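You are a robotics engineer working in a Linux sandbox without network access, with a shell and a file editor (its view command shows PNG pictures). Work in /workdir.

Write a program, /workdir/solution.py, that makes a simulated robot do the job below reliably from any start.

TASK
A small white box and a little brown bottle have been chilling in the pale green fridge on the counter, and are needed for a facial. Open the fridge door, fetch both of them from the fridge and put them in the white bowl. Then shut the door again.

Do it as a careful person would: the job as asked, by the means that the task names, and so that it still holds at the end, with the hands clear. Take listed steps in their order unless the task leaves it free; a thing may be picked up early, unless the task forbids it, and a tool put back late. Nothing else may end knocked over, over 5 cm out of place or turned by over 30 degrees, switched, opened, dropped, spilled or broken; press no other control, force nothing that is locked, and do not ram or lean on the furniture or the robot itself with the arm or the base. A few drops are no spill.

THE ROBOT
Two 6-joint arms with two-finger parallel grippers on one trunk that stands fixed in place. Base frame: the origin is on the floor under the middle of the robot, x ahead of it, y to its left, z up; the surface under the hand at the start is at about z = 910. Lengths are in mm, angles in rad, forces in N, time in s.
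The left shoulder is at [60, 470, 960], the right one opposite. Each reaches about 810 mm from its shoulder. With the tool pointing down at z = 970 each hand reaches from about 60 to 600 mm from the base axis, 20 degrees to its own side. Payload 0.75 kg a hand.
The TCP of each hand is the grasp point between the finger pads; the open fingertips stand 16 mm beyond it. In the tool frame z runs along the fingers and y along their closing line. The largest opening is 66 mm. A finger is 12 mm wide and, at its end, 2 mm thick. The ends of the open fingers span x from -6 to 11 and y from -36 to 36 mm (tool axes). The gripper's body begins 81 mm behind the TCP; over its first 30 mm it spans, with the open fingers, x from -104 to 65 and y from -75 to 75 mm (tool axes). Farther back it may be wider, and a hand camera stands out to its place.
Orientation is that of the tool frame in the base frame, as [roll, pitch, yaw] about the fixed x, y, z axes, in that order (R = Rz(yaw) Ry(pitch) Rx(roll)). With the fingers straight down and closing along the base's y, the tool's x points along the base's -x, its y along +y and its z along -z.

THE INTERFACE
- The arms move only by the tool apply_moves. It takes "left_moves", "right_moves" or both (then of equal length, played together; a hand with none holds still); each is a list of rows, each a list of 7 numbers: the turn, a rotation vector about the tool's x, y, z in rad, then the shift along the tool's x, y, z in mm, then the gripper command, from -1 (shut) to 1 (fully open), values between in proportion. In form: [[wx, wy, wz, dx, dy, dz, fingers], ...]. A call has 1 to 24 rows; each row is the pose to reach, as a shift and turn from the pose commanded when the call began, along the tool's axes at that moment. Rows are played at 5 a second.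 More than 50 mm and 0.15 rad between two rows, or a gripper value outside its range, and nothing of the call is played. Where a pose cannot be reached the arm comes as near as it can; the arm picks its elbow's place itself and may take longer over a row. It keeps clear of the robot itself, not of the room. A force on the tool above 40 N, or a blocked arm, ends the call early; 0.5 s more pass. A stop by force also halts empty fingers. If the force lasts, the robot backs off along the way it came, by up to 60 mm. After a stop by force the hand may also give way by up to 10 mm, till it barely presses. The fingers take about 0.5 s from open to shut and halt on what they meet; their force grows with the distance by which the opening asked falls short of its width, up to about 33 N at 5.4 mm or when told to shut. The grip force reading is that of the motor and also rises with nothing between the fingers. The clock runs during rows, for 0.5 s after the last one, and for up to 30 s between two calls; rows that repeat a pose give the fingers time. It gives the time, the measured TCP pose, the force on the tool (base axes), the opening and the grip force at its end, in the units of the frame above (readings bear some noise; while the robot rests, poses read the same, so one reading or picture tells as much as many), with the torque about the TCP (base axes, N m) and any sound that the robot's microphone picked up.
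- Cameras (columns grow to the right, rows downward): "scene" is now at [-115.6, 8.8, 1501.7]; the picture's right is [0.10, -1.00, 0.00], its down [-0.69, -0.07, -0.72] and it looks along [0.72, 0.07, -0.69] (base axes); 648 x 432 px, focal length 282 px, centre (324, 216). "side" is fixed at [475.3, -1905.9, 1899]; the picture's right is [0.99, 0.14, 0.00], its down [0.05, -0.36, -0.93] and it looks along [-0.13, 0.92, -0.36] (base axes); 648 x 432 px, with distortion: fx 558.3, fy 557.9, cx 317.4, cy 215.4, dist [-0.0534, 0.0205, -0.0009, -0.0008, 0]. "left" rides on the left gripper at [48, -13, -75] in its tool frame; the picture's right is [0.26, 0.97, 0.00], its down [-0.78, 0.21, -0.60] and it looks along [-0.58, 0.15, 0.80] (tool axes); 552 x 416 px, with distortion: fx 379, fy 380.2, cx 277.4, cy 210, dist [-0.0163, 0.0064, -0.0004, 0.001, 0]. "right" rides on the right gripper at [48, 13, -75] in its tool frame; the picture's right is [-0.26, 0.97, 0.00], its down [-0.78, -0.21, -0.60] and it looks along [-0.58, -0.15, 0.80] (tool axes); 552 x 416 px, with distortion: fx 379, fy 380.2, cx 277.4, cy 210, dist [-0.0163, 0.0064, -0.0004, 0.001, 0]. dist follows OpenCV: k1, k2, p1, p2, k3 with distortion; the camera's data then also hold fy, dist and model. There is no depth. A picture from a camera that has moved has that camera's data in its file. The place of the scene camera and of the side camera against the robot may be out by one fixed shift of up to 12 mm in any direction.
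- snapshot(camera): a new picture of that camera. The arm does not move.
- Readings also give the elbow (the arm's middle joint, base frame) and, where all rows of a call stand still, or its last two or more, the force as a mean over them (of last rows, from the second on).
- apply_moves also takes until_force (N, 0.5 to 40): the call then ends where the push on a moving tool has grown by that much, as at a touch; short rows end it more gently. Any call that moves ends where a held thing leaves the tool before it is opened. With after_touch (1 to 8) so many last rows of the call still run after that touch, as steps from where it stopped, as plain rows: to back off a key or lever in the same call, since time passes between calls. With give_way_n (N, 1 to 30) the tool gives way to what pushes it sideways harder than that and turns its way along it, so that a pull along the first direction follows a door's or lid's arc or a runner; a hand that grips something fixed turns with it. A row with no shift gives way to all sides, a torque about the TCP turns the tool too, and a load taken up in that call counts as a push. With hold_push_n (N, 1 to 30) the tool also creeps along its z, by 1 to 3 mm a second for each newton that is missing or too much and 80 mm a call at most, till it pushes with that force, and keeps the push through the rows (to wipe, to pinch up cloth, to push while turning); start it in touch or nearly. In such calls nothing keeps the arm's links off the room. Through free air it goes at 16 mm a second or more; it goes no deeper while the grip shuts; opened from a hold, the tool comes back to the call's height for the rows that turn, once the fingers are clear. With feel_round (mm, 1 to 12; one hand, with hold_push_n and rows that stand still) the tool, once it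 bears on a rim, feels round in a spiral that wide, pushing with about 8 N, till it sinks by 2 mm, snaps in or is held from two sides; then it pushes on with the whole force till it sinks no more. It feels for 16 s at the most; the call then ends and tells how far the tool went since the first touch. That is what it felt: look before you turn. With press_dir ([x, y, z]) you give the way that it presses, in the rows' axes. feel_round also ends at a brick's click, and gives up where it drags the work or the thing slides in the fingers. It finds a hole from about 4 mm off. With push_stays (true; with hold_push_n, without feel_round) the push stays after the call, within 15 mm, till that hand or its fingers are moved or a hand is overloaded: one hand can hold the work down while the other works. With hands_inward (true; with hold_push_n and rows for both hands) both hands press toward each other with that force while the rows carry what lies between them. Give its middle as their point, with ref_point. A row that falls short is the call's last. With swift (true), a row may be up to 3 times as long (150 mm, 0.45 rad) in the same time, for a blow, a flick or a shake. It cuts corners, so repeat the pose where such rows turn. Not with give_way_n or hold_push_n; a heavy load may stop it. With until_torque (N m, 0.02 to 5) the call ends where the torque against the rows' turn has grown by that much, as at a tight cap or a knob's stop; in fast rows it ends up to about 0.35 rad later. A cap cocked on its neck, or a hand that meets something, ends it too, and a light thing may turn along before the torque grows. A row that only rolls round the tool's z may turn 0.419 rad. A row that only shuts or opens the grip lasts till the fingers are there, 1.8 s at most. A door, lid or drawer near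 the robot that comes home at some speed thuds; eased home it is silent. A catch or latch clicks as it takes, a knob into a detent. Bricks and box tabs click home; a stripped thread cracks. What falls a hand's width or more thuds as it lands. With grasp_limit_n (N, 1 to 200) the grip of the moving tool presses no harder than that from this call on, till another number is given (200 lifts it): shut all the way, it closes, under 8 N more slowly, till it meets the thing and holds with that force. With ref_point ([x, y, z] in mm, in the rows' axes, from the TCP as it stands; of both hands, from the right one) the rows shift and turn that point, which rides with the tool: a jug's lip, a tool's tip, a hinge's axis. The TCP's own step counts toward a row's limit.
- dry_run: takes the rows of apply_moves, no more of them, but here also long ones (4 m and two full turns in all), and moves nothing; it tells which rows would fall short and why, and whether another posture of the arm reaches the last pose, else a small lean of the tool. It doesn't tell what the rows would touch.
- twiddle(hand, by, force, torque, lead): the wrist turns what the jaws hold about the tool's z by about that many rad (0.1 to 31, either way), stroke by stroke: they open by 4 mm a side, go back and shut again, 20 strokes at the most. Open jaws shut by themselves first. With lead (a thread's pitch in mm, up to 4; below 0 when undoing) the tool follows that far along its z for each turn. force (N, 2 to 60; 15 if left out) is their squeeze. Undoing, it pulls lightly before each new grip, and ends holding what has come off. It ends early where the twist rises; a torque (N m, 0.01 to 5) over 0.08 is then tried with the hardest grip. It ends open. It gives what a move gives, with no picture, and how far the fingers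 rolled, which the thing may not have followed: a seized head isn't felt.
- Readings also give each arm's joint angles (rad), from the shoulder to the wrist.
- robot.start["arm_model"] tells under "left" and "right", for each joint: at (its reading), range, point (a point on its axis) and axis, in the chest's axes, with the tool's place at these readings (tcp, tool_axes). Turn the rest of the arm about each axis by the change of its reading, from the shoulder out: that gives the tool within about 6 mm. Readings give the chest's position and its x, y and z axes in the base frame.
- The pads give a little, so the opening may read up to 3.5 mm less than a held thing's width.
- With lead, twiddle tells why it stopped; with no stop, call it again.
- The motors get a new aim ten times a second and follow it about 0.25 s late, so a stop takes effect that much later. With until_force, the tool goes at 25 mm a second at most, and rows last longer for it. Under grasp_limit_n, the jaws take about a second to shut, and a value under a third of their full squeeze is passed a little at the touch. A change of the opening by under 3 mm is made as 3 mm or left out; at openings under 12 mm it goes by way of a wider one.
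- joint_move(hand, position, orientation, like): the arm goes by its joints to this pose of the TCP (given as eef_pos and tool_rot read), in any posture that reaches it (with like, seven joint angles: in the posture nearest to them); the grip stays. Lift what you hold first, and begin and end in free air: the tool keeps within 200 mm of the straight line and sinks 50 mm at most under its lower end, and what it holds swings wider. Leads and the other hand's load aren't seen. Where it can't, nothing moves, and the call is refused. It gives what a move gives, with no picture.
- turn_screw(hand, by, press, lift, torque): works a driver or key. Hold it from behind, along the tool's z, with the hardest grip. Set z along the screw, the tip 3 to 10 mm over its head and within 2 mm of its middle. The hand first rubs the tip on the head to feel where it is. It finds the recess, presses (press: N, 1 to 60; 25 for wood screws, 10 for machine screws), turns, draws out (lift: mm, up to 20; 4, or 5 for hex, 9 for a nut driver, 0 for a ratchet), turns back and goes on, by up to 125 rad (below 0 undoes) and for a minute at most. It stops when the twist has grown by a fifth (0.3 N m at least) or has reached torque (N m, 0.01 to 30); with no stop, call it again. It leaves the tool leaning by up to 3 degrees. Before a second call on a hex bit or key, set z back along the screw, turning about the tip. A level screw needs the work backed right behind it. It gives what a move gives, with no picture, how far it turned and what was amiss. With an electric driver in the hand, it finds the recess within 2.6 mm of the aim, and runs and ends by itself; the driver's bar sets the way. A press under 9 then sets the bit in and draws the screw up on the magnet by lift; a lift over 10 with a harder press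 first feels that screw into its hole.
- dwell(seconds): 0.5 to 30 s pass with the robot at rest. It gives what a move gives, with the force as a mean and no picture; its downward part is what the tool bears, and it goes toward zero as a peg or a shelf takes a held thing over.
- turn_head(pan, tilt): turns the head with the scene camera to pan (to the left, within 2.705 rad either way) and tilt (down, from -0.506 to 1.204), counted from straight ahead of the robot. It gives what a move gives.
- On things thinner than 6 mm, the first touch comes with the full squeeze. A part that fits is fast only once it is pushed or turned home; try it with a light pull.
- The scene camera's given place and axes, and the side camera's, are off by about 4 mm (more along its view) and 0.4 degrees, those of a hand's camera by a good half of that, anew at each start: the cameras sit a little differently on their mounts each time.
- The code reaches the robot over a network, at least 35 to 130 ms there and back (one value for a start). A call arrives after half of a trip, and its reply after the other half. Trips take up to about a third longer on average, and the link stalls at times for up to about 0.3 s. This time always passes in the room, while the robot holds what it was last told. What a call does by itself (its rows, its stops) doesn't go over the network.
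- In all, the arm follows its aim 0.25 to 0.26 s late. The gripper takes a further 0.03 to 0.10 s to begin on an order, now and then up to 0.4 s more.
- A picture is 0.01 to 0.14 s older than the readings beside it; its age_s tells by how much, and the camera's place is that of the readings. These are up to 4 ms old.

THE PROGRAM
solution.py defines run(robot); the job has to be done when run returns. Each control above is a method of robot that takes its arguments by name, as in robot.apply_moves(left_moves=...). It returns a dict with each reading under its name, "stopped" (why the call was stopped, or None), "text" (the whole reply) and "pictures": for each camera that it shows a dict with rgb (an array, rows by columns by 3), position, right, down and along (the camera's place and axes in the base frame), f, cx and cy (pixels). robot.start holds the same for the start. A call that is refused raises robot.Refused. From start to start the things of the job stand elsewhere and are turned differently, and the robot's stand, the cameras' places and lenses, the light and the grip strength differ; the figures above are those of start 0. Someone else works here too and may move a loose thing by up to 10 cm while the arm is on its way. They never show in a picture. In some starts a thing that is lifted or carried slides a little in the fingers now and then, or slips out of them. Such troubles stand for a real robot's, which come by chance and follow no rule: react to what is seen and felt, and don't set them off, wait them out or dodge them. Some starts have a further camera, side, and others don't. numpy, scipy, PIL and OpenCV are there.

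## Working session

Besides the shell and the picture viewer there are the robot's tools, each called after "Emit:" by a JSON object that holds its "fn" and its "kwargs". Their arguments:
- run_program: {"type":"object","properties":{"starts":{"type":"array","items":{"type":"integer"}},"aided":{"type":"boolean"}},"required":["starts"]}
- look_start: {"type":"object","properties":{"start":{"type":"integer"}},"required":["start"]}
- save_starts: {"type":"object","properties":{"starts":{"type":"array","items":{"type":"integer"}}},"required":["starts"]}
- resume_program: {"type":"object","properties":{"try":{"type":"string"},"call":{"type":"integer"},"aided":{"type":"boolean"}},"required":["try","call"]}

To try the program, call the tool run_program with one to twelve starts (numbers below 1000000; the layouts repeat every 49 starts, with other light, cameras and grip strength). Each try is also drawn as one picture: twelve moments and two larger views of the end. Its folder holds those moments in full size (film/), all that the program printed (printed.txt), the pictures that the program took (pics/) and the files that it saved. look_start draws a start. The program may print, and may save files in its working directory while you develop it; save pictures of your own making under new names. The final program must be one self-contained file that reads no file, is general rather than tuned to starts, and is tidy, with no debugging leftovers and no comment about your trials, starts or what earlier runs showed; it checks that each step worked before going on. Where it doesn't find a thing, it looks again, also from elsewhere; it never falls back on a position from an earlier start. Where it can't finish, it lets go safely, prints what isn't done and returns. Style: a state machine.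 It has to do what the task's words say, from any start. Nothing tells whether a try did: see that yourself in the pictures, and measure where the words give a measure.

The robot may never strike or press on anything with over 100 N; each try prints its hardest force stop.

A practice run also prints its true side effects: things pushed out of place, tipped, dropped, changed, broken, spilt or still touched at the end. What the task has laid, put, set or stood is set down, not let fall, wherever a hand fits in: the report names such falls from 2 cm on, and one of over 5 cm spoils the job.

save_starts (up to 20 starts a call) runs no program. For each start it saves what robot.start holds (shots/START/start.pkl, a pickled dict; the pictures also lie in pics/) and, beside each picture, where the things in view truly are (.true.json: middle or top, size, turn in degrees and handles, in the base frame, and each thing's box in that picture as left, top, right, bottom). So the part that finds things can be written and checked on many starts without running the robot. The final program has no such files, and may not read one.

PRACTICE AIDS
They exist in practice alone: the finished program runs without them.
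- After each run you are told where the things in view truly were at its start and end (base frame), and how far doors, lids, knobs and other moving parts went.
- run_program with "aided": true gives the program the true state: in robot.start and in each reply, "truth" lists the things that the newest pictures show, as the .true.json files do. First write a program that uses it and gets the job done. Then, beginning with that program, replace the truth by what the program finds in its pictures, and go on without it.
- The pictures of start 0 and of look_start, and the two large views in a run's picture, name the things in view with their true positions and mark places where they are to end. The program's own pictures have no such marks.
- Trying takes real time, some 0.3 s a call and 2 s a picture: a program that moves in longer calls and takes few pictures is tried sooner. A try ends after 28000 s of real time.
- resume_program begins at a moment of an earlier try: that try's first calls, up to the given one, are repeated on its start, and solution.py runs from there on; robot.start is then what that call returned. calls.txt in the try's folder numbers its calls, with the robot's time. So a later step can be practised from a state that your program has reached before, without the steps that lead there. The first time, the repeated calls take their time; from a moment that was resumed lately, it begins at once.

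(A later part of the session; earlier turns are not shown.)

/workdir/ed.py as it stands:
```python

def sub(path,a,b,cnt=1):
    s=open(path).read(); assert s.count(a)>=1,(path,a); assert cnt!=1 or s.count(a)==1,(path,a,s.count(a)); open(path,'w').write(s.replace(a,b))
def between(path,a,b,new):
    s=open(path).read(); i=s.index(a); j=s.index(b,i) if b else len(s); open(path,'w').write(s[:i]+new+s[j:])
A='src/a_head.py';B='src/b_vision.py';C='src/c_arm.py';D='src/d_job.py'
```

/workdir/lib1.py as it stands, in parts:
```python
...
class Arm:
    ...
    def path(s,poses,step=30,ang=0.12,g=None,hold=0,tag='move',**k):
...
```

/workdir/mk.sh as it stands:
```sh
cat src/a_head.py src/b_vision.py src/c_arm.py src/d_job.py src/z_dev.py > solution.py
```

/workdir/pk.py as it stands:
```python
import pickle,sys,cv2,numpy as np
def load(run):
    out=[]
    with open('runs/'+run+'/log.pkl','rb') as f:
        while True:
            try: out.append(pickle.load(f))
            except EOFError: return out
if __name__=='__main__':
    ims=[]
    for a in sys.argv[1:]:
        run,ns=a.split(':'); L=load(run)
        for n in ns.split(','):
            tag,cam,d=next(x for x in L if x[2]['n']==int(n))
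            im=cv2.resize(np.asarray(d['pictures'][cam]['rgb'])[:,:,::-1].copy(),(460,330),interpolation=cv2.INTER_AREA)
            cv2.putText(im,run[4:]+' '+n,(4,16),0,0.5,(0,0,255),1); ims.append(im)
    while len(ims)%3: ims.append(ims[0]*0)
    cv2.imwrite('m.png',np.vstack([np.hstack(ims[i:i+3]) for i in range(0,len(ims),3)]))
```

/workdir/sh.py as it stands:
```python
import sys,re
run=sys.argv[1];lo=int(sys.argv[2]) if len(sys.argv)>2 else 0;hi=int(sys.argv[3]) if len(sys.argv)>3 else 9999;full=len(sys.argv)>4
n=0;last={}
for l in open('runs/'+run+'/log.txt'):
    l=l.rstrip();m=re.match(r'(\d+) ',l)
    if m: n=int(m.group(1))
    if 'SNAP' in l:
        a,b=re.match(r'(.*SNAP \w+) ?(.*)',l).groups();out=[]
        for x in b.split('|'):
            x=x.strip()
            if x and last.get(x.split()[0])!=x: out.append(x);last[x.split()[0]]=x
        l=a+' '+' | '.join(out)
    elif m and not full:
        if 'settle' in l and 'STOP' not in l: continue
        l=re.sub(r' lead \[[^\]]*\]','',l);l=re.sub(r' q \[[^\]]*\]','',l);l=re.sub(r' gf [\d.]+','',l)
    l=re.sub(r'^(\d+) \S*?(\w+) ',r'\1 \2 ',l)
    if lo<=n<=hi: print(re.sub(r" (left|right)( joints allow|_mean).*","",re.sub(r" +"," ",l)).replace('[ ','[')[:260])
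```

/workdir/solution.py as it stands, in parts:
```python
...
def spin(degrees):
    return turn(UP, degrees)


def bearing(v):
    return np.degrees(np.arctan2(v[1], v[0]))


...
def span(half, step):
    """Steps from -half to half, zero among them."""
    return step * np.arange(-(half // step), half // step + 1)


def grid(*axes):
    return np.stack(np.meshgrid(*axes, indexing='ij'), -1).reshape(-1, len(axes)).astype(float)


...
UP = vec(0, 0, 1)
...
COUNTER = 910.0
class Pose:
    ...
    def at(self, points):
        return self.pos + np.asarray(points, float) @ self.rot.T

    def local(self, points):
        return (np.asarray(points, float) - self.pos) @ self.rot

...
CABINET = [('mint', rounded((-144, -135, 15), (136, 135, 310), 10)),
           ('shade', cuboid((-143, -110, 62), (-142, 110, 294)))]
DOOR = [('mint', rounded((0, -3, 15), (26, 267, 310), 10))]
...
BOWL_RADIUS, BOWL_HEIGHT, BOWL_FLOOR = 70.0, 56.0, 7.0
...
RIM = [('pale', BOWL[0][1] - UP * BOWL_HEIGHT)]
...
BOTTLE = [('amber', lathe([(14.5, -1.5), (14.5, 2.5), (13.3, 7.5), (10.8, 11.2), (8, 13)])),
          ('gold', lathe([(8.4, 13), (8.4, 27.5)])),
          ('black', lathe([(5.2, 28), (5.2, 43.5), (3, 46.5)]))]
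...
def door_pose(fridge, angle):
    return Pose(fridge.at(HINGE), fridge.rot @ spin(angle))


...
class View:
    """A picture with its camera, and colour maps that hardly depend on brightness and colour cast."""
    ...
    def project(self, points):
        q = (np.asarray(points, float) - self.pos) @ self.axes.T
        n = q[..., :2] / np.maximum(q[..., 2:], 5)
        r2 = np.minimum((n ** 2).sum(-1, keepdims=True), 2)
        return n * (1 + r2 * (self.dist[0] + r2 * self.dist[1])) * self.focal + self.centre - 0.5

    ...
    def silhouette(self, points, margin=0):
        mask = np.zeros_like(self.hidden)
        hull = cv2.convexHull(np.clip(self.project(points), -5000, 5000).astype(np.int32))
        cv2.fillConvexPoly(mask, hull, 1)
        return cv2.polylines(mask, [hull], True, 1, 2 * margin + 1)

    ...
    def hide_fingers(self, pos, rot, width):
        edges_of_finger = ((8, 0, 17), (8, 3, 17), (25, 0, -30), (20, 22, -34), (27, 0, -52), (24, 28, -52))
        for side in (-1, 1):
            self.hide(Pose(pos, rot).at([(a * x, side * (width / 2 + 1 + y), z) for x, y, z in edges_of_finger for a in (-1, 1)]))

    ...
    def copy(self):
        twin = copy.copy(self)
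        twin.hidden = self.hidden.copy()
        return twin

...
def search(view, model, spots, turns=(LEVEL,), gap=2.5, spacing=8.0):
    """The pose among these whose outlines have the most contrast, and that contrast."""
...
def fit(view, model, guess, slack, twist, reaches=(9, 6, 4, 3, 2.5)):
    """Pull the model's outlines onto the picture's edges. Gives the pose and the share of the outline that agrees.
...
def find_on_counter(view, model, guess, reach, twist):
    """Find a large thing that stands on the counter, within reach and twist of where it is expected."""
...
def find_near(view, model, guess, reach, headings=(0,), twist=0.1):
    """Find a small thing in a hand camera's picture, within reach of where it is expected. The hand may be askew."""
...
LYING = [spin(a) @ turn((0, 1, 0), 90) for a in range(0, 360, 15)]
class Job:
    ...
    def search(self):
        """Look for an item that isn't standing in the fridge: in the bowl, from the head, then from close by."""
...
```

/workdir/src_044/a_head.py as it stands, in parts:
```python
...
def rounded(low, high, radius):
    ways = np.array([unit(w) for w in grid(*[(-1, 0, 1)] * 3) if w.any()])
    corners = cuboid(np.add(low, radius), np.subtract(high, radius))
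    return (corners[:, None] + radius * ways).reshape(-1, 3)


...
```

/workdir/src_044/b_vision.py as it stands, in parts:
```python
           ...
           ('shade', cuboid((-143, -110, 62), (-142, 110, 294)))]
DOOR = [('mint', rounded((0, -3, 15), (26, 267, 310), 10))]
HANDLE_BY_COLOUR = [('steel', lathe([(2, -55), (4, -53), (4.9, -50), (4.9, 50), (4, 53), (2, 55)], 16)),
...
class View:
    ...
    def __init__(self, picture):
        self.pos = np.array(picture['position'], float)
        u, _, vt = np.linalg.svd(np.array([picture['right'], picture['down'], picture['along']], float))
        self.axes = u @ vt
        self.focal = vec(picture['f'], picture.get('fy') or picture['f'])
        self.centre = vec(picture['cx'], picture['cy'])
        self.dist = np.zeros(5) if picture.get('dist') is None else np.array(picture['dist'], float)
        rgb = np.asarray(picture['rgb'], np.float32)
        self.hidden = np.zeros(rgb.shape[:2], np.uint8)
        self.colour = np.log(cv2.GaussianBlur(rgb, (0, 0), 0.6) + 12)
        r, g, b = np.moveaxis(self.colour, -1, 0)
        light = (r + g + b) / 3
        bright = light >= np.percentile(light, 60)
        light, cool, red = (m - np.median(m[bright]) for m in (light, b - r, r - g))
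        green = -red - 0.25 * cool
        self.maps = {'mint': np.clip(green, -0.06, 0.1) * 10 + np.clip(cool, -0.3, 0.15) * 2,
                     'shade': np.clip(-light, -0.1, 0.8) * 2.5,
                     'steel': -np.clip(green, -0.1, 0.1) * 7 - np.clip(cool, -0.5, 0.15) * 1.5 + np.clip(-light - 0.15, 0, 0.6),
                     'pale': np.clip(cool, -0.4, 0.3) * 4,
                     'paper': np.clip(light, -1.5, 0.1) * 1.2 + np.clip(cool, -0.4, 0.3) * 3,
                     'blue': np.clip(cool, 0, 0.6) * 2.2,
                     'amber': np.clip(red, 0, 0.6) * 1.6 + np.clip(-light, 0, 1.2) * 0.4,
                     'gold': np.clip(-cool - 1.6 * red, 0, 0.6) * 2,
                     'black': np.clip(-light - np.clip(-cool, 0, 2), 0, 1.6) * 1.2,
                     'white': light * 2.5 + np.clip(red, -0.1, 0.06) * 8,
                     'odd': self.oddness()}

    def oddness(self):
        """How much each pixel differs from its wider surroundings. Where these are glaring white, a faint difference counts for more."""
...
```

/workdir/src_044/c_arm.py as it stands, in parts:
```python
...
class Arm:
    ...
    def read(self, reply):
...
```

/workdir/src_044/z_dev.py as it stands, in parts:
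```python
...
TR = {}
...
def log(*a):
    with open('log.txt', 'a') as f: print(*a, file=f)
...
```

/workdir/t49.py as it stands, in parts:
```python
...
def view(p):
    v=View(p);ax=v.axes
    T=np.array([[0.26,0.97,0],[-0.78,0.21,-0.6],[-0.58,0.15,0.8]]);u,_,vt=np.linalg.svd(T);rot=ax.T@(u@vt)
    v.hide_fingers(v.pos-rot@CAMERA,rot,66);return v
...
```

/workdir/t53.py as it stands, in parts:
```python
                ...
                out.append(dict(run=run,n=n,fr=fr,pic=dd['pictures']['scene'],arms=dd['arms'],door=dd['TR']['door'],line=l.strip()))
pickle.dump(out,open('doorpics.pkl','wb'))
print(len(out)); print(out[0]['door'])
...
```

```bash
cd /workdir && sh mk.sh && cat > t54.py <<'EOF'
import pickle, sys, numpy as np
from solution import *
D=pickle.load(open('doorpics.pkl','rb'))
def covered(view, fridge, angle):
    cabinet = view.silhouette(fridge.at(CABINET[0][1])) > 0
    mint = view.maps['mint']
    votes = np.clip(mint - 0.4 * np.median(mint[cabinet]), -0.3, 0.3) * ~cabinet * (view.hidden == 0)
    return max(np.clip(angle + span(45, 1), -3, 118), key=lambda a: (votes * view.silhouette(door_pose(fridge, a).at(DOOR[0][1]))).sum())
res=[]
for o in D:
    v=View(o['pic']); fr=Pose(o['fr'][:3],spin(o['fr'][3])); t=o['door']['now']
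    exp=0 if t<10 else 28 if t<60 else 95
    guess=door_pose(fr,exp)
    rough,_=search(v,DOOR,guess.pos[None],[spin(a)@guess.rot for a in span(45,1)],spacing=4)
    d0,s0=fit(v,DOOR,rough,(1.5,1.5,0.7),(0.2,0.2,3),(5,4,3,2.5))
    a=covered(v,fr,exp)
    d1,s1=fit(v,DOOR,door_pose(fr,a),(1.5,1.5,0.7),(0.2,0.2,3),(5,4,3,2.5))
    d2,s2,_=find_on_counter(v,DOOR,d1,35,10)
    res.append((t,d0.yaw-fr.yaw,s0,a,d1.yaw-fr.yaw,s1,d2.yaw-fr.yaw,s2,np.linalg.norm(d2.pos-d1.pos),np.linalg.norm((np.array(o['door']['pivot'])-d1.pos)[:2])))
    r=res[-1]
    if max(abs(r[1]-t),abs(r[3]-t),abs(r[4]-t))>4 or s2>s1+0.12 or s1<0.45: print(o['run'],o['n'],'true %.1f | old %.1f q%.2f | area %.0f fit %.1f q%.2f | free %.1f q%.2f moved %.0f | hinge off %.0f'%r)
res=np.array(res); np.save('doorres.npy',res)
for name,c in (('old',1),('area',3),('fit',4),('free',6)):
    for lo,hi in ((-1,1),(1,60)):
        m=(res[:,0]>lo)&(res[:,0]<=hi); e=res[m,c]-res[m,0]
        print(name,lo,hi,'mean %.1f sd %.1f min %.1f max %.1f'%(e.mean(),e.std(),e.min(),e.max()))
EOF
time python3 t54.py
```

```text
024_start13 215 true 10.3 | old -0.6 q0.15 | area -1 fit -0.7 q0.13 | free 2.6 q0.70 moved 30 | hinge off 44
025_start12 322 true 13.0 | old 3.7 q0.27 | area 2 fit 3.5 q0.27 | free 3.7 q0.70 moved 32 | hinge off 28
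025_start12 325 true 13.0 | old 3.7 q0.26 | area 2 fit 3.5 q0.26 | free 3.7 q0.70 moved 32 | hinge off 28
025_start12 355 true 12.8 | old -0.8 q0.18 | area -2 fit -1.0 q0.18 | free 1.4 q0.66 moved 52 | hinge off 51
027_start102 195 true 0.0 | old -4.9 q0.62 | area -3 fit -4.9 q0.62 | free -0.9 q0.72 moved 14 | hinge off 31
027_start106 136 true 0.0 | old -5.6 q0.59 | area -3 fit -5.5 q0.60 | free -0.2 q0.72 moved 17 | hinge off 22
027_start106 178 true 0.0 | old -5.6 q0.60 | area -3 fit -5.4 q0.62 | free -0.2 q0.72 moved 16 | hinge off 22
027_start118 210 true 0.0 | old -4.5 q0.62 | area -3 fit -4.5 q0.62 | free -1.6 q0.69 moved 11 | hinge off 20
027_start118 213 true 0.0 | old -4.5 q0.61 | area -3 fit -4.5 q0.61 | free -1.6 q0.69 moved 11 | hinge off 20
027_start146 54 true 27.8 | old 26.4 q0.62 | area 24 fit 26.3 q0.59 | free 28.3 q0.81 moved 8 | hinge off 25
029_start118 62 true 0.0 | old -5.4 q0.34 | area -3 fit -4.6 q0.48 | free 2.7 q0.72 moved 10 | hinge off 21
029_start118 82 true 0.0 | old -27.2 q0.14 | area -3 fit -1.9 q0.05 | free -13.4 q0.34 moved 63 | hinge off 103
029_start118 84 true 0.0 | old -28.0 q0.16 | area -3 fit -0.9 q0.08 | free -3.4 q0.31 moved 57 | hinge off 104
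029_start118 87 true 0.0 | old -25.9 q0.18 | area -3 fit -1.9 q0.06 | free -13.3 q0.34 moved 64 | hinge off 103
029_start118 112 true 0.0 | old -27.4 q0.19 | area -3 fit -3.8 q0.05 | free -15.7 q0.33 moved 65 | hinge off 103
029_start127 67 true 0.0 | old -4.3 q0.60 | area -3 fit -3.6 q0.63 | free 0.3 q0.71 moved 11 | hinge off 7
029_start127 92 true 0.0 | old -5.0 q0.24 | area -3 fit -5.0 q0.24 | free -3.9 q0.69 moved 7 | hinge off 10
029_start127 94 true 0.0 | old -5.2 q0.27 | area -3 fit -5.2 q0.27 | free -3.8 q0.58 moved 12 | hinge off 14
029_start127 97 true 0.0 | old -4.5 q0.75 | area -3 fit -4.5 q0.75 | free -4.0 q0.79 moved 3 | hinge off 7
029_start127 100 true 0.0 | old -4.7 q0.24 | area -3 fit -4.7 q0.24 | free -3.8 q0.69 moved 11 | hinge off 13
029_start127 104 true 0.0 | old -4.9 q0.25 | area -3 fit -4.9 q0.25 | free -4.0 q0.68 moved 9 | hinge off 11
029_start127 106 true 0.0 | old -5.3 q0.27 | area -3 fit -5.3 q0.27 | free -3.6 q0.56 moved 11 | hinge off 14
029_start127 109 true 0.0 | old -4.5 q0.69 | area -3 fit -4.5 q0.69 | free -3.9 q0.74 moved 3 | hinge off 7
029_start127 112 true 0.0 | old -4.7 q0.26 | area -3 fit -4.7 q0.26 | free -3.8 q0.70 moved 12 | hinge off 13
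029_start127 116 true 0.0 | old -5.0 q0.24 | area -3 fit -5.0 q0.24 | free -4.1 q0.69 moved 9 | hinge off 12
029_start127 118 true 0.0 | old -5.3 q0.24 | area -3 fit -5.3 q0.24 | free -3.6 q0.59 moved 12 | hinge off 14
029_start127 121 true 0.0 | old -4.4 q0.70 | area -3 fit -4.5 q0.70 | free -3.9 q0.76 moved 3 | hinge off 7
029_start127 124 true 0.0 | old -4.6 q0.25 | area -3 fit -4.6 q0.25 | free -3.8 q0.68 moved 12 | hinge off 13
029_start127 128 true 0.0 | old -5.0 q0.24 | area -3 fit -5.0 q0.24 | free -4.0 q0.68 moved 8 | hinge off 11
029_start127 130 true 0.0 | old -5.3 q0.22 | area -3 fit -5.3 q0.22 | free -4.0 q0.70 moved 11 | hinge off 13
029_start127 133 true 0.0 | old -4.6 q0.70 | area -3 fit -4.6 q0.70 | free -3.9 q0.76 moved 3 | hinge off 7
029_start127 136 true 0.0 | old -4.7 q0.23 | area -3 fit -4.7 q0.23 | free -3.8 q0.70 moved 11 | hinge off 13
029_start127 140 true 0.0 | old -5.0 q0.24 | area -3 fit -5.0 q0.24 | free -4.0 q0.69 moved 9 | hinge off 12
029_start127 142 true 0.0 | old -5.2 q0.22 | area -3 fit -5.2 q0.22 | free -3.9 q0.71 moved 12 | hinge off 14
029_start127 145 true 0.0 | old -4.5 q0.69 | area -3 fit -4.5 q0.69 | free -3.9 q0.74 moved 3 | hinge off 7
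029_start127 148 true 0.0 | old -4.7 q0.24 | area -3 fit -4.7 q0.24 | free -3.7 q0.67 moved 12 | hinge off 14
029_start142 89 true 0.0 | old -5.9 q0.43 | area -3 fit -5.9 q0.43 | free -3.5 q0.72 moved 12 | hinge off 9
029_start142 92 true 0.0 | old -6.0 q0.45 | area -3 fit -6.0 q0.45 | free -3.3 q0.72 moved 13 | hinge off 9
029_start142 113 true 0.0 | old -5.2 q0.47 | area -3 fit -5.2 q0.47 | free -4.0 q0.72 moved 9 | hinge off 6
029_start142 116 true 0.0 | old -5.2 q0.45 | area -3 fit -5.2 q0.45 | free -4.0 q0.72 moved 9 | hinge off 6
029_start142 140 true 0.0 | old -7.8 q0.34 | area -3 fit -7.3 q0.33 | free -5.4 q0.72 moved 24 | hinge off 14
029_start142 143 true 0.0 | old -7.8 q0.33 | area -3 fit -7.3 q0.33 | free -5.6 q0.72 moved 24 | hinge off 14
029_start142 167 true 0.0 | old -8.3 q0.21 | area -3 fit -8.1 q0.21 | free -9.3 q0.72 moved 33 | hinge off 23
029_start146 72 true 11.9 | old 8.3 q0.72 | area 5 fit 7.9 q0.69 | free 12.5 q0.81 moved 14 | hinge off 28
029_start146 75 true 11.9 | old 8.2 q0.70 | area 5 fit 7.9 q0.69 | free 12.5 q0.80 moved 14 | hinge off 28
029_start146 92 true 13.1 | old 9.6 q0.73 | area 7 fit 9.3 q0.72 | free 13.4 q0.82 moved 13 | hinge off 27
029_start146 95 true 13.1 | old 9.6 q0.74 | area 7 fit 9.3 q0.74 | free 13.4 q0.81 moved 13 | hinge off 27
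029_start146 113 true 12.0 | old 8.4 q0.72 | area 5 fit 8.0 q0.71 | free 12.5 q0.81 moved 14 | hinge off 28
029_start146 116 true 12.0 | old 8.4 q0.72 | area 5 fit 8.0 q0.71 | free 12.5 q0.81 moved 13 | hinge off 28
029_start146 133 true 13.2 | old 9.7 q0.75 | area 7 fit 9.4 q0.74 | free 13.4 q0.83 moved 13 | hinge off 28
029_start146 136 true 13.2 | old 9.6 q0.74 | area 7 fit 9.3 q0.74 | free 13.7 q0.81 moved 13 | hinge off 28
029_start146 160 true 0.0 | old -4.0 q0.65 | area -3 fit -4.1 q0.65 | free -0.8 q0.72 moved 11 | hinge off 29
032_start146 75 true 23.7 | old 21.4 q0.51 | area 19 fit 21.4 q0.51 | free 24.3 q0.80 moved 11 | hinge off 27
033_start146 68 true 23.7 | old 21.9 q0.52 | area 19 fit 21.8 q0.51 | free 24.5 q0.81 moved 10 | hinge off 26
034_start148 45 true 27.6 | old 28.1 q0.71 | area -2 fit -3.7 q0.50 | free -9.6 q0.53 moved 17 | hinge off 4
034_start164 49 true 25.9 | old 26.3 q0.75 | area -3 fit -0.8 q0.51 | free -5.7 q0.54 moved 13 | hinge off 8
034_start187 61 true 24.1 | old 23.4 q0.69 | area 1 fit 9.0 q0.47 | free 22.9 q0.69 moved 2 | hinge off 11
034_start187 155 true 30.3 | old 29.2 q0.70 | area 1 fit 5.0 q0.47 | free 28.4 q0.71 moved 5 | hinge off 12
043_start330 48 true 24.9 | old 23.5 q0.67 | area 3 fit 10.7 q0.44 | free 22.4 q0.67 moved 5 | hinge off 12
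043_start330 140 true 32.2 | old 30.6 q0.68 | area -3 fit 4.9 q0.40 | free 29.1 q0.68 moved 7 | hinge off 12
043_start351 51 true 26.7 | old 27.0 q0.99 | area -3 fit 5.3 q0.51 | free 26.5 q0.99 moved 4 | hinge off 12
043_start351 159 true 27.9 | old 27.9 q1.00 | area -3 fit 4.0 q0.49 | free 27.5 q1.00 moved 5 | hinge off 12
043_start378 47 true 27.1 | old 25.6 q0.62 | area 23 fit 25.5 q0.60 | free 26.5 q0.71 moved 6 | hinge off 25
043_start394 45 true 27.5 | old 25.1 q0.62 | area 27 fit 25.1 q0.62 | free 25.0 q0.74 moved 4 | hinge off 10
045_start15 65 true 27.1 | old 25.0 q0.76 | area 23 fit 24.9 q0.76 | free 25.4 q0.76 moved 2 | hinge off 12
045_start21 47 true 25.1 | old 23.9 q0.87 | area 21 fit 23.8 q0.88 | free 24.4 q0.93 moved 3 | hinge off 6
045_start32 46 true 26.7 | old 25.3 q0.72 | area 22 fit 25.3 q0.72 | free 25.9 q0.75 moved 3 | hinge off 14
046_start3 46 true 25.4 | old 1.5 q0.61 | area 25 fit 25.0 q0.58 | free 24.5 q0.70 moved 2 | hinge off 8
046_start3 49 true 25.4 | old 1.6 q0.64 | area 25 fit 25.0 q0.58 | free 24.5 q0.70 moved 2 | hinge off 8
046_start3 61 true 25.4 | old 1.8 q0.64 | area 25 fit 25.0 q0.58 | free 24.5 q0.70 moved 2 | hinge off 8
046_start3 73 true 25.4 | old 1.6 q0.64 | area 25 fit 25.1 q0.58 | free 24.5 q0.70 moved 2 | hinge off 8
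046_start3 85 true 25.4 | old 1.9 q0.64 | area 25 fit 25.0 q0.58 | free 24.5 q0.70 moved 2 | hinge off 8
046_start46 46 true 28.0 | old 28.3 q0.52 | area -3 fit -4.4 q0.35 | free -13.8 q0.38 moved 26 | hinge off 15
046_start46 179 true 0.0 | old 0.2 q0.58 | area 45 fit 44.0 q0.23 | free 49.3 q0.25 moved 36 | hinge off 16
old -1 1 mean -2.0 sd 4.7 min -28.0 max 1.6
old 1 60 mean -1.2 sd 4.4 min -23.9 max 1.8
area -1 1 mean -2.3 sd 3.9 min -3.0 max 45.0
area 1 60 mean -2.8 sd 6.7 min -35.2 max 2.9
fit -1 1 mean -1.1 sd 4.2 min -8.1 max 44.0
fit 1 60 mean -1.8 sd 5.8 min -32.4 max 1.8
free -1 1 mean -0.5 sd 4.8 min -15.7 max 49.3
free 1 60 mean -1.0 sd 5.2 min -41.8 max 3.7
real	0m36.809s
user	0m35.812s
sys	0m1.004s
```

```bash
cd /workdir && cat > t55.py <<'EOF'
import pickle, sys, numpy as np
from solution import *
D=pickle.load(open('doorpics.pkl','rb'))
want=[('046_start3',46),('034_start148',45),('043_start351',51),('046_start46',46),('046_start46',179),('034_start187',61)]
rows=[[],[],[]]
for w in want:
    o=next(o for o in D if (o['run'],o['n'])==w)
    v=View(o['pic']); fr=Pose(o['fr'][:3],spin(o['fr'][3]))
    c=v.project(fr.at((-170,0,150))).astype(int); x0,y0=max(0,c[0]-110),max(0,c[1]-120)
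    cut=lambda im: cv2.resize(im[y0:y0+230,x0:x0+220],(230,240))
    rows[0].append(cut(np.asarray(o['pic']['rgb'])[:,:,::-1]))
    rows[1].append(cut(cv2.cvtColor(np.clip(v.maps['mint']*90+128,0,255).astype(np.uint8),cv2.COLOR_GRAY2BGR)))
    rows[2].append(cut(cv2.cvtColor(np.clip(v.maps['shade']*90+60,0,255).astype(np.uint8),cv2.COLOR_GRAY2BGR)))
cv2.imwrite('m.png',np.vstack([np.hstack(r) for r in rows]))
EOF
python3 t55.py
```

```text
(no output)
```

View /workdir/m.png

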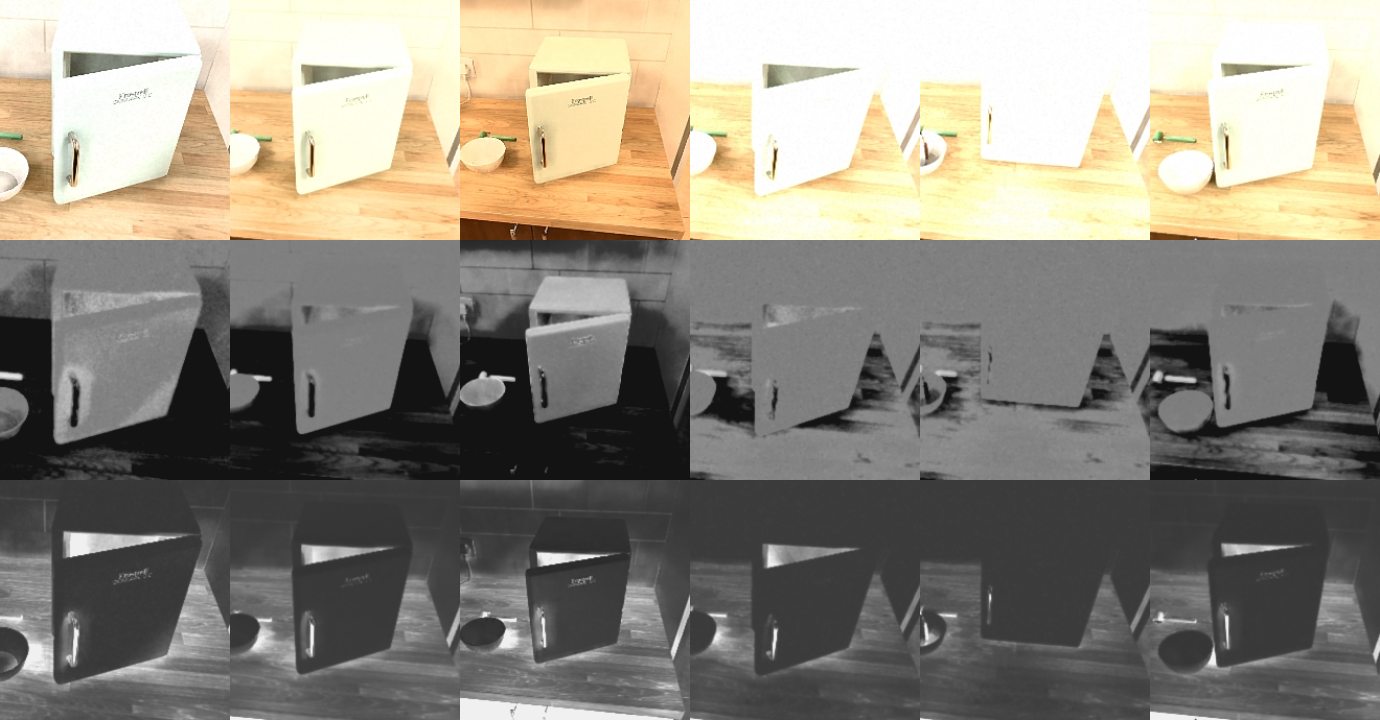

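```bash
cd /workdir && cat > t56.py <<'EOF'
import pickle, sys, numpy as np
from solution import *
D=pickle.load(open('doorpics.pkl','rb'))
res=[]
for o in D:
    if o['run'][:3] in('024','025','029'): continue
    v=View(o['pic']); fr=Pose(o['fr'][:3],spin(o['fr'][3])); t=o['door']['now']
    exp=0 if t<10 else 28 if t<60 else 95
    guess=door_pose(fr,exp); row=[t]
    for k in (0,0.5,1.0):
        v.maps['e']=(v.maps['mint']-k*v.maps['shade']).astype(np.float32); M=[('e',DOOR[0][1])]
        A=span(45,1); sc=np.array([search(v,M,guess.pos[None],[spin(a)@guess.rot],spacing=4)[1] for a in A])
        a=A[sc.argmax()]; margin=sc[abs(A+exp-t)<=7].max()-sc[abs(A+exp-t)>10].max()
        d0,s0=fit(v,M,Pose(guess.pos,spin(a)@guess.rot),(1.5,1.5,0.7),(0.2,0.2,3),(5,4,3,2.5))
        d2,s2,_=find_on_counter(v,M,guess,35,30)
        row+=[d0.yaw-fr.yaw-t,s0,margin,d2.yaw-fr.yaw-t,s2]
    res.append(row)
    if min(row[3],row[8],row[13])<0.08 or max(abs(row[i]) for i in (4,9,14))>5: print(o['run'],o['n'],'true %.1f'%t,*['| err %.1f q%.2f m%.2f free %.1f q%.2f'%tuple(row[i:i+5]) for i in (1,6,11)])
res=np.array(res)
for i,k in ((1,0),(6,.5),(11,1)):
    for lo,hi in ((-1,1),(1,60),(60,200)):
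        m=(res[:,0]>lo)&(res[:,0]<=hi)
        if m.any(): print(k,lo,hi,m.sum(),'err mean %.1f sd %.1f min %.1f max %.1f'%(res[m,i].mean(),res[m,i].std(),res[m,i].min(),res[m,i].max()),'q',np.percentile(res[m,i+1],[0,5,50]).round(2).tolist(),'margin',np.percentile(res[m,i+2],[0,5,50]).round(2).tolist(),'free wins',(res[m,i+4]>res[m,i+1]+0.12).sum())
EOF
time python3 t56.py | cut -c1-200
```

```text
027_start108 47 true 19.2 | err 0.2 q0.63 m0.03 free -4.8 q0.48 | err 0.0 q0.80 m0.20 free -0.7 q0.80 | err 0.1 q0.92 m0.26 free -0.1 q0.92
027_start108 151 true 0.0 | err -1.4 q0.62 m0.06 free 3.0 q0.70 | err -2.2 q0.61 m0.06 free 3.2 q0.71 | err -1.9 q0.60 m0.07 free 3.2 q0.71
027_start127 50 true 29.2 | err 0.3 q0.60 m0.04 free -6.0 q0.48 | err -0.0 q0.94 m0.21 free -0.1 q0.93 | err -0.1 q0.96 m0.29 free -0.1 q0.96
027_start142 46 true 27.6 | err 0.5 q0.69 m0.07 free -0.1 q0.66 | err 0.2 q0.90 m0.20 free 0.1 q0.90 | err 0.1 q0.94 m0.24 free 0.0 q0.94
030_start142 47 true 26.7 | err 0.5 q0.69 m0.06 free -3.8 q0.63 | err 0.1 q0.89 m0.19 free -2.4 q0.68 | err 0.0 q0.94 m0.23 free -0.0 q0.89
031_start108 46 true 25.9 | err 0.0 q0.65 m0.07 free -0.0 q0.65 | err -0.1 q0.96 m0.31 free -0.1 q0.96 | err -0.1 q0.98 m0.34 free -0.1 q0.98
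031_start127 47 true 24.5 | err 0.2 q0.58 m0.03 free -4.0 q0.54 | err -0.4 q0.80 m0.19 free -4.8 q0.64 | err -0.2 q0.91 m0.24 free -4.8 q0.63
031_start142 51 true 27.4 | err 0.0 q0.67 m0.07 free -4.7 q0.58 | err -0.4 q0.85 m0.20 free -1.4 q0.78 | err -0.5 q0.91 m0.23 free -0.6 q0.84
032_start127 47 true 26.1 | err 0.2 q0.59 m0.02 free -4.5 q0.51 | err -0.2 q0.81 m0.17 free -0.2 q0.82 | err -0.1 q0.92 m0.23 free -0.3 q0.91
032_start142 46 true 26.2 | err 0.2 q0.66 m0.06 free -3.6 q0.61 | err 0.0 q0.85 m0.19 free -2.9 q0.73 | err -0.0 q0.92 m0.24 free -0.5 q0.81
035_start12 45 true 24.1 | err -0.4 q0.70 m0.05 free -0.6 q0.70 | err -1.6 q0.88 m0.20 free -1.2 q0.84 | err -1.9 q0.84 m0.22 free -1.5 q0.93
036_start12 44 true 24.0 | err -0.3 q0.70 m0.05 free -0.5 q0.70 | err -1.4 q0.89 m0.21 free -1.1 q0.85 | err -1.7 q0.84 m0.24 free -1.4 q0.92
043_start352 46 true 24.7 | err 0.0 q0.70 m0.02 free -0.0 q0.70 | err -0.1 q0.73 m0.14 free -0.1 q0.76 | err -0.2 q0.87 m0.25 free -0.2 q0.87
043_start352 140 true 29.0 | err -0.1 q0.71 m0.03 free -0.2 q0.71 | err -0.2 q0.74 m0.15 free -0.2 q0.74 | err -0.4 q0.91 m0.28 free -0.4 q0.91
044_start45 221 true 0.0 | err 0.7 q0.71 m0.08 free 0.1 q0.71 | err 0.6 q0.71 m0.10 free 0.0 q0.71 | err 0.6 q0.72 m0.13 free 0.1 q0.71
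046_start27 45 true 26.1 | err -0.1 q0.71 m0.02 free -0.3 q0.71 | err -0.5 q0.92 m0.20 free -0.6 q0.92 | err -0.5 q0.94 m0.27 free -0.5 q0.94
046_start3 46 true 25.4 | err -23.9 q0.61 m-0.00 free -0.8 q0.70 | err -0.9 q0.80 m0.22 free -1.2 q0.91 | err -1.0 q0.81 m0.28 free -1.1 q0.94
046_start3 49 true 25.4 | err -23.8 q0.64 m-0.01 free -0.8 q0.70 | err -0.9 q0.81 m0.21 free -1.2 q0.91 | err -1.0 q0.81 m0.29 free -1.1 q0.94
046_start3 61 true 25.4 | err -23.6 q0.64 m-0.01 free -0.8 q0.70 | err -0.9 q0.80 m0.22 free -1.3 q0.91 | err -0.9 q0.81 m0.29 free -1.1 q0.94
046_start3 73 true 25.4 | err -23.8 q0.64 m-0.01 free -0.8 q0.70 | err -1.0 q0.80 m0.21 free -1.3 q0.93 | err -1.0 q0.80 m0.29 free -1.1 q0.94
046_start3 85 true 25.4 | err -23.5 q0.64 m-0.00 free -0.9 q0.70 | err -0.9 q0.81 m0.21 free -1.3 q0.91 | err -1.0 q0.81 m0.29 free -1.3 q0.93
0 -1 1 96 err mean -0.3 sd 1.4 min -5.6 max 1.2 q [0.57, 0.61, 0.71] margin [0.06, 0.09, 0.16] free wins 2
0 1 60 136 err mean -1.1 sd 4.5 min -23.9 max 1.8 q [0.51, 0.61, 0.8] margin [-0.01, 0.02, 0.15] free wins 4
0 60 200 4 err mean 1.4 sd 0.6 min 0.3 max 1.8 q [0.66, 0.66, 0.66] margin [0.34, 0.34, 0.34] free wins 0
0.5 -1 1 96 err mean -0.3 sd 1.4 min -5.5 max 1.1 q [0.58, 0.61, 0.71] margin [0.06, 0.11, 0.16] free wins 2
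0.5 1 60 136 err mean -0.5 sd 1.0 min -3.9 max 1.8 q [0.64, 0.7, 0.92] margin [0.13, 0.15, 0.24] free wins 5
0.5 60 200 4 err mean 1.4 sd 0.6 min 0.3 max 1.8 q [0.73, 0.73, 0.73] margin [0.36, 0.36, 0.36] free wins 0
1 -1 1 96 err mean -0.3 sd 1.4 min -5.5 max 1.1 q [0.58, 0.61, 0.71] margin [0.07, 0.11, 0.17] free wins 2
1 1 60 136 err mean -0.5 sd 1.0 min -4.4 max 1.7 q [0.64, 0.72, 0.94] margin [0.11, 0.14, 0.26] free wins 6
1 60 200 4 err mean 1.4 sd 0.6 min 0.4 max 1.8 q [0.74, 0.74, 0.76] margin [0.35, 0.35, 0.35] free wins 0
real	1m28.938s
user	1m28.341s
sys	0m0.841s
```

```bash
cd /workdir && cat > /tmp/e.py <<'EOF'
import sys
sys.path.insert(0,'/workdir')
from ed import *
sub(B, "DOOR = [('mint', rounded(", "DOOR = [('enamel', rounded(")
sub(B, "                     'odd': self.oddness()}\n", "                     'odd': self.oddness()}\n        self.maps['enamel'] = self.maps['mint'] - self.maps['shade']\n")
EOF
python3 /tmp/e.py && sh mk.sh && python3 sh.py 046_start27 | cut -c1-190 | awk '/== place/{k++} k>=1' | head -75
```

```text
== place
114 withdraw l t146 at [383.3 53.5 1129. ] err [7.2 -6.4 -11. ] F [-0.9 -0.1 -9.6] w 28.8
115 withdraw l t147 at [320.3 212.1 1188.2] err [8.3 -7.9 8.2] F [9.2 -7.8 7.8] w 28.8
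116 joint_move l t150 at [280.8 296.9 1197.9] err [-31.2 76.9 17.9] F [2.5 -8.5 8.4] w 28.8
117 carry l t152 at [279.1 301.2 1048.9] err [-0.9 1.2 4.1] F [-2.7 -0.8 6.9] w 28.8
118 carry l t153 at [280.4 274.1 1041.8] err [-2.6 3.1 -3. ] F [-6.7 7.5 -6.8] w 28.8
119 overview SNAP scene bottle [290, 263, 1031] -65.0 174
 see_bowl [377.4 235. 910. ] q0.98 s0.65
120 look SNAP left 
 held [26.7 -4.3 -27.4] [-2. -19.6 -6.2] q0.41
 spot_bowl [-2.5 14.2 -11.6] [-5. 5.2 0. ] q0.76
 rest (np.float64(5.9), np.float64(68.5), array([10.4, -2.7, 37.6]), 0)
121 carry l t156 at [372.8 249.5 1015. ] err [-4.7 1.4 -1. ] F [-10.3 7.8 -8.2] w 28.8
122 overview SNAP scene bottle [374, 248, 997] -68.0 154
 see_bowl [376.2 235.4 910. ] q0.93 s0.62
123 look SNAP left bottle [374, 248, 997] -68.0 153
 held [9.5 -3.6 -2.4] [-1.1 -24.4 0.5] q0.21
 spot_bowl [-3.4 -3.2 -4. ] [-5. 3.4 0. ] q0.89
 rest (np.float64(4.9), np.float64(47.5), array([21.5, -6.5, 75.8]), 6)
124 carry l t159 at [388.1 226.6 1053. ] err [1.6 -0.8 -8.8] F [10. -10.4 3.2] w 28.8
125 overview SNAP scene bottle [394, 218, 1039] -65.0 170
 see_bowl [376.4 234.5 910. ] q0.97 s0.55
126 look SNAP left 
 held [23.4 -2.5 -22.2] [-0.8 -25.6 -1.3] q0.20
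 spot_bowl [-3.4 -3.2 -4. ] [-5. -10. -0.] q0.36
 rest (np.float64(4.9), np.float64(47.5), array([21.5, -6.5, 75.8]), 6)
127 carry l t162 at [391.2 224.4 1007.4] err [-0.4 -1.1 3.6] F [1.2 -2.5 5.5] w 28.8
129 carry l t165 at [394.1 225.5 978.6] err [-0.4 0.6 -0.2] F [0.2 -3.3 6.5] w 28.8
130 grip l t166 at [395. 226.1 978.7] err [0.5 1.2 -0.1] F [0.6 -0.3 4.6] w 45.0
131 place l t167 at [371.2 232. 1014.5] err [-0.2 2.4 -15.1] F [0.6 0.5 -10.2] w 45.0
132 sight_bowl l t169 at [330.3 237.8 1059.5] err [1.4 -2.7 -6.5] F [9.2 -11.4 0.8] w 65.7
133 overview SNAP scene bowl [376, 227, 938] 61.0 | bottle [369, 233, 931] -47.0 102
 see_bowl [378.6 235.4 910. ] q0.97 s0.56
134 look SNAP left 
 spot_bowl [2.8 16.7 -12.2] [-5.3 5.6 0. ] q1.00
 marks bottle 574
== find_item
135 grip l t170 at [330.2 238.1 1059.4] err [1.3 -2.4 -6.6] F [7.2 -10.3 1. ] w 65.7
136 withdraw l t172 at [249.2 257. 1129.9] err [0.1 0.1 -10.1] F [3.8 -0.9 -10. ] w 65.7
137 travel l t173 at [279.4 294.7 1192.5] err [-0.6 -5.3 -7.5] F [1. -1.4 -8.8] w 65.7
138 overview SNAP scene 
 see_bowl [377.2 236.2 910. ] q1.00 s0.70
 see_cabinet [621. -38.1 910. ] 0.3 q0.65 s0.41
 see_in_fridge box [501.1 -59.7 1010.5] s0.54
== pick
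 plan box merit 14.8 -10.0 20.0 0.0 room 17 stretch 574
139 pick l t177 at [418.5 -34.4 1058.4] err [-1.5 0.1 -7.1] F [-9. 16.9 -1.4] w 65.7
141 look SNAP left 
 item [1.5 12.2 -18.7] [-5.7 3.7 3.9] q0.97
142 pick l t180 at [459.3 -36.4 1038.8] err [-1. 1.1 -2.8] F [-10.6 20.1 -1. ] w 65.7
144 look SNAP left 
 item [4.9 12.2 -15.2] [-5.9 4.2 4. ] q0.93
145 pick l t182 at [491.5 -41.9 1035.4] err [-0.3 0.2 0.7] F [-12.7 21.8 -2.3] w 65.7
146 look SNAP left 
 item [6. 10.2 -12.5] [-6. 4.6 3.6] q0.92
147 pick l t183 at [516.5 -47.2 1029.5] err [0.3 0.8 0.6] F [-15.4 24.7 -2.8] w 65.7
148 grip l t186 at [517.2 -48.4 1029.5] err [1. -0.4 0.6] F [-12.7 21.9 -0.5] w 37.2
== lift
149 carry l t188 at [517. -48.2 1051.2] err [3.6 -0.7 -7.7] F [-12.2 24.3 -6. ] w 37.2
150 carry l t189 at [498.7 -49.1 1046.1] err [5.6 -5. -24.8] F [15.8 -27.9 1.4] w 37.2
151 carry l t190 at [428.2 -39.7 1079.8] err [4.6 -7.5 -19.1] F [11.1 -25.3 1.2] w 37.2
== place
152 carry l t191 at [427.9 -39.2 1080. ] err [4.3 -7. -18.8] F [11. -24.4 1.4] w 37.2
153 carry l t194 at [281.7 268.9 1105.7] err [2.2 -4.2 6.9] F [5.6 -9.9 2.8] w 37.2
154 overview SNAP scene box [272, 252, 1091] 80.0 2
 see_bowl [377.4 235.4 910. ] q0.96 s0.64
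155 look SNAP left 
 held [0.5 -2. -7.7] [5.9 2.3 -7.7] q0.74
 rest (np.float64(5.7), np.float64(22.0), array([-8.9, 0.9, 90.4]), 1)
156 carry l t197 at [363.1 257.3 1106.9] err [-0.4 2.7 3.6] F [-8. 7.3 -6.1] w 37.2
157 overview SNAP scene box [353, 240, 1089] 80.0 2
 see_bowl [377. 235.9 910. ] q0.98 s0.64
158 look SNAP left box [353, 240, 1090] 80.0 2
 held [1.9 -1.3 -5.9] [6. 3.4 -7.9] q0.72
 rest (np.float64(5.6), np.float64(20.5), array([-10.9, 2.3, 90. ]), 2)
```

```bash
cd /workdir && cat > t57.py <<'EOF'
import re, glob, pickle, os, numpy as np
from pk import load
out=[]
for d in sorted(glob.glob('runs/0[2-4]*_start*')):
    run=d[5:]
    if int(run[:3])<26 or not os.path.exists(d+'/log.txt'): continue
    lines=open(d+'/log.txt').read().split('\n'); L=None; n=None
    for l in lines:
        m=re.match(r'(\d+) \S+ SNAP left',l)
        if m: n=int(m.group(1))
        m=re.match(r'\s+marks bottle (\d+)',l)
        if m and int(m.group(1))>150:
            L=L or load(run); dd=next(x[2] for x in L if x[2]['n']==n)
            if 'bottle' in dd['TR']: out.append(dict(run=run,n=n,pic=dd['pictures']['left'],arms=dd['arms'],TR=dd['TR']))
pickle.dump(out,open('inbowl.pkl','wb'))
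print(len(out),out[0]['TR']['bottle'])
print(np.histogram([o['TR']['bottle'].get('tilt',0) or 0 for o in out],[-1,5,15,30,45,60,75,120,181]))
EOF
python3 t57.py
```

```text
78 {'name': 'lavender oil bottle', 'centre': [433.0, 378.0, 961.0], 'size': [30.0, 29.0, 93.0], 'yaw': -106.0, 'tilt': 0, 'foot_top_z': [914.0, 1007.0]}
(array([71,  0,  0,  0,  0,  0,  4,  3]), array([ -1,   5,  15,  30,  45,  60,  75, 120, 181]))
```

```bash
cd /workdir && cat > t58.py <<'EOF'
import pickle, numpy as np
from solution import *
D=pickle.load(open('inbowl.pkl','rb'))
np.set_printoptions(precision=1,suppress=True)
ims=[];mar=[]
for o in D:
    v=View(o['pic']); p,r,w,_=o['arms']['left']; v.hide_fingers(p,r,w)
    b=np.array(o['TR']['bowl']['centre']); b[2]=COUNTER+BOWL_HEIGHT
    rim,q=find_near(v,RIM,Pose(b),45)
    floor=Pose(rim.at(UP*(BOWL_FLOOR-BOWL_HEIGHT)),rim.rot)
    up,s0=search(v,BOTTLE,floor.at(grid(span(36,3),span(36,3),[46.5])),[rim.rot],5,10)
    ly,s1=search(v,BOTTLE,floor.at(grid(span(21,3),span(21,3),[16])),[rim.rot@x for x in LYING],5,10)
    f0,q0=fit(v,BOTTLE,up,(4,4,4),(4,4,4),(8,6,4,3)); f1,q1=fit(v,BOTTLE,ly,(4,4,4),(8,8,8),(8,6,4,3))
    t=o['TR']['bottle']; tilt=t.get('tilt',0)
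    mar.append((tilt,s0,s1,q0,q1))
    if tilt>5 or s1>s0-0.1:
        print(o['run'],o['n'],'tilt',tilt,'yaw',t['yaw'],'true',(np.array(t['centre'])-b)[:2],'| up s%.2f q%.2f'%(s0,q0),'| ly s%.2f q%.2f'%(s1,q1),floor.local(ly.pos)[:2],round(bearing(ly.rot[:,2])))
        im=np.asarray(o['pic']['rgb'])[:,:,::-1].copy()
        for pose,c in ((up,(255,0,0)),(ly,(0,0,255))):
            for _,part in BOTTLE: cv2.polylines(im,[cv2.convexHull(v.project(pose.at(part)).astype(np.int32))],True,c,1)
        ims.append(cv2.resize(im,(345,260)))
mar=np.array(mar); m=mar[:,0]<5
print(np.percentile(mar[m,1]-mar[m,2],[0,5,50]).tolist(),np.percentile(mar[m,3],[0,5,50]).tolist())
ims=ims[:12]
while len(ims)%4: ims.append(ims[0]*0)
cv2.imwrite('m.png',np.vstack([np.hstack(ims[i:i+4]) for i in range(0,len(ims),4)]))
EOF
python3 t58.py
```

```text
027_start108 96 tilt 0 yaw 79.0 true [ 8. -5.] | up s0.57 q0.74 | ly s0.52 q0.49 [15. -9.] -30
027_start110 93 tilt 0 yaw 95.0 true [19. -8.] | up s0.56 q0.75 | ly s0.46 q0.45 [ 21. -15.] -15
027_start124 105 tilt 0 yaw 104.0 true [17.  3.] | up s0.56 q0.79 | ly s0.47 q0.52 [21.  3.] 0
027_start138 101 tilt 0 yaw 110.0 true [12.  1.] | up s0.53 q0.72 | ly s0.49 q0.47 [15. -3.] 0
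030_start106 103 tilt 0 yaw 114.0 true [12.  5.] | up s0.58 q0.77 | ly s0.50 q0.44 [18.  9.] 0
030_start142 100 tilt 0 yaw 85.0 true [17. -6.] | up s0.55 q0.71 | ly s0.47 q0.59 [ 21. -12.] -15
032_start108 98 tilt 0 yaw 86.0 true [15. -7.] | up s0.55 q0.70 | ly s0.53 q0.55 [ 21. -12.] -30
032_start138 108 tilt 0 yaw 109.0 true [16. -4.] | up s0.53 q0.73 | ly s0.45 q0.45 [ 21. -12.] 0
034_start155 101 tilt 0 yaw 116.0 true [8. 1.] | up s0.56 q0.73 | ly s0.49 q0.43 [12.  3.] 0
034_start164 96 tilt 0 yaw 93.0 true [16. -5.] | up s0.52 q0.75 | ly s0.51 q0.49 [21. -6.] -15
034_start180 93 tilt 0 yaw 65.0 true [19. 12.] | up s0.54 q0.74 | ly s0.48 q0.45 [21. 12.] -30
035_start13 93 tilt 0 yaw 102.0 true [14. -7.] | up s0.56 q0.68 | ly s0.51 q0.46 [21. -9.] -15
043_start374 99 tilt 0 yaw 101.0 true [17. -1.] | up s0.54 q0.75 | ly s0.49 q0.40 [21. -0.] -15
043_start395 93 tilt 0 yaw 91.0 true [16. -8.] | up s0.55 q0.79 | ly s0.48 q0.50 [ 21. -15.] -15
044_start15 151 tilt 180 yaw 68.0 true [ 32. -14.] | up s0.10 q0.11 | ly s0.11 q0.09 [15. 21.] -75
044_start8 214 tilt 88 yaw 84.0 true [3. 0.] | up s0.20 q0.10 | ly s0.39 q0.36 [ 9. -3.] 0
045_start15 149 tilt 99 yaw 95.0 true [0. 2.] | up s0.12 q0.22 | ly s0.51 q0.68 [-0. -0.] 165
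045_start8 131 tilt 0 yaw -86.0 true [12.  4.] | up s0.56 q0.65 | ly s0.48 q0.47 [21.  9.] 0
046_start19 139 tilt 180 yaw -58.0 true [26.  2.] | up s0.12 q0.18 | ly s0.09 q0.11 [12. -9.] 30
046_start21 136 tilt 180 yaw -59.0 true [24. -4.] | up s0.16 q0.23 | ly s0.13 q0.14 [ 6. -3.] 0
046_start27 134 tilt 102 yaw -47.0 true [-7.  6.] | up s0.22 q0.13 | ly s0.34 q0.35 [-6.  3.] 60
046_start36 177 tilt 88 yaw -93.0 true [-4. -1.] | up s0.17 q0.23 | ly s0.56 q0.74 [-3. -0.] 180
046_start41 128 tilt 0 yaw 69.0 true [ 15. -14.] | up s0.54 q0.75 | ly s0.51 q0.51 [ 21. -15.] -30
[0.011506740743638, 0.04234711885960285, 0.2166561519398409] [0.6048387096774194, 0.6283617146212566, 0.7412587412587412]
```

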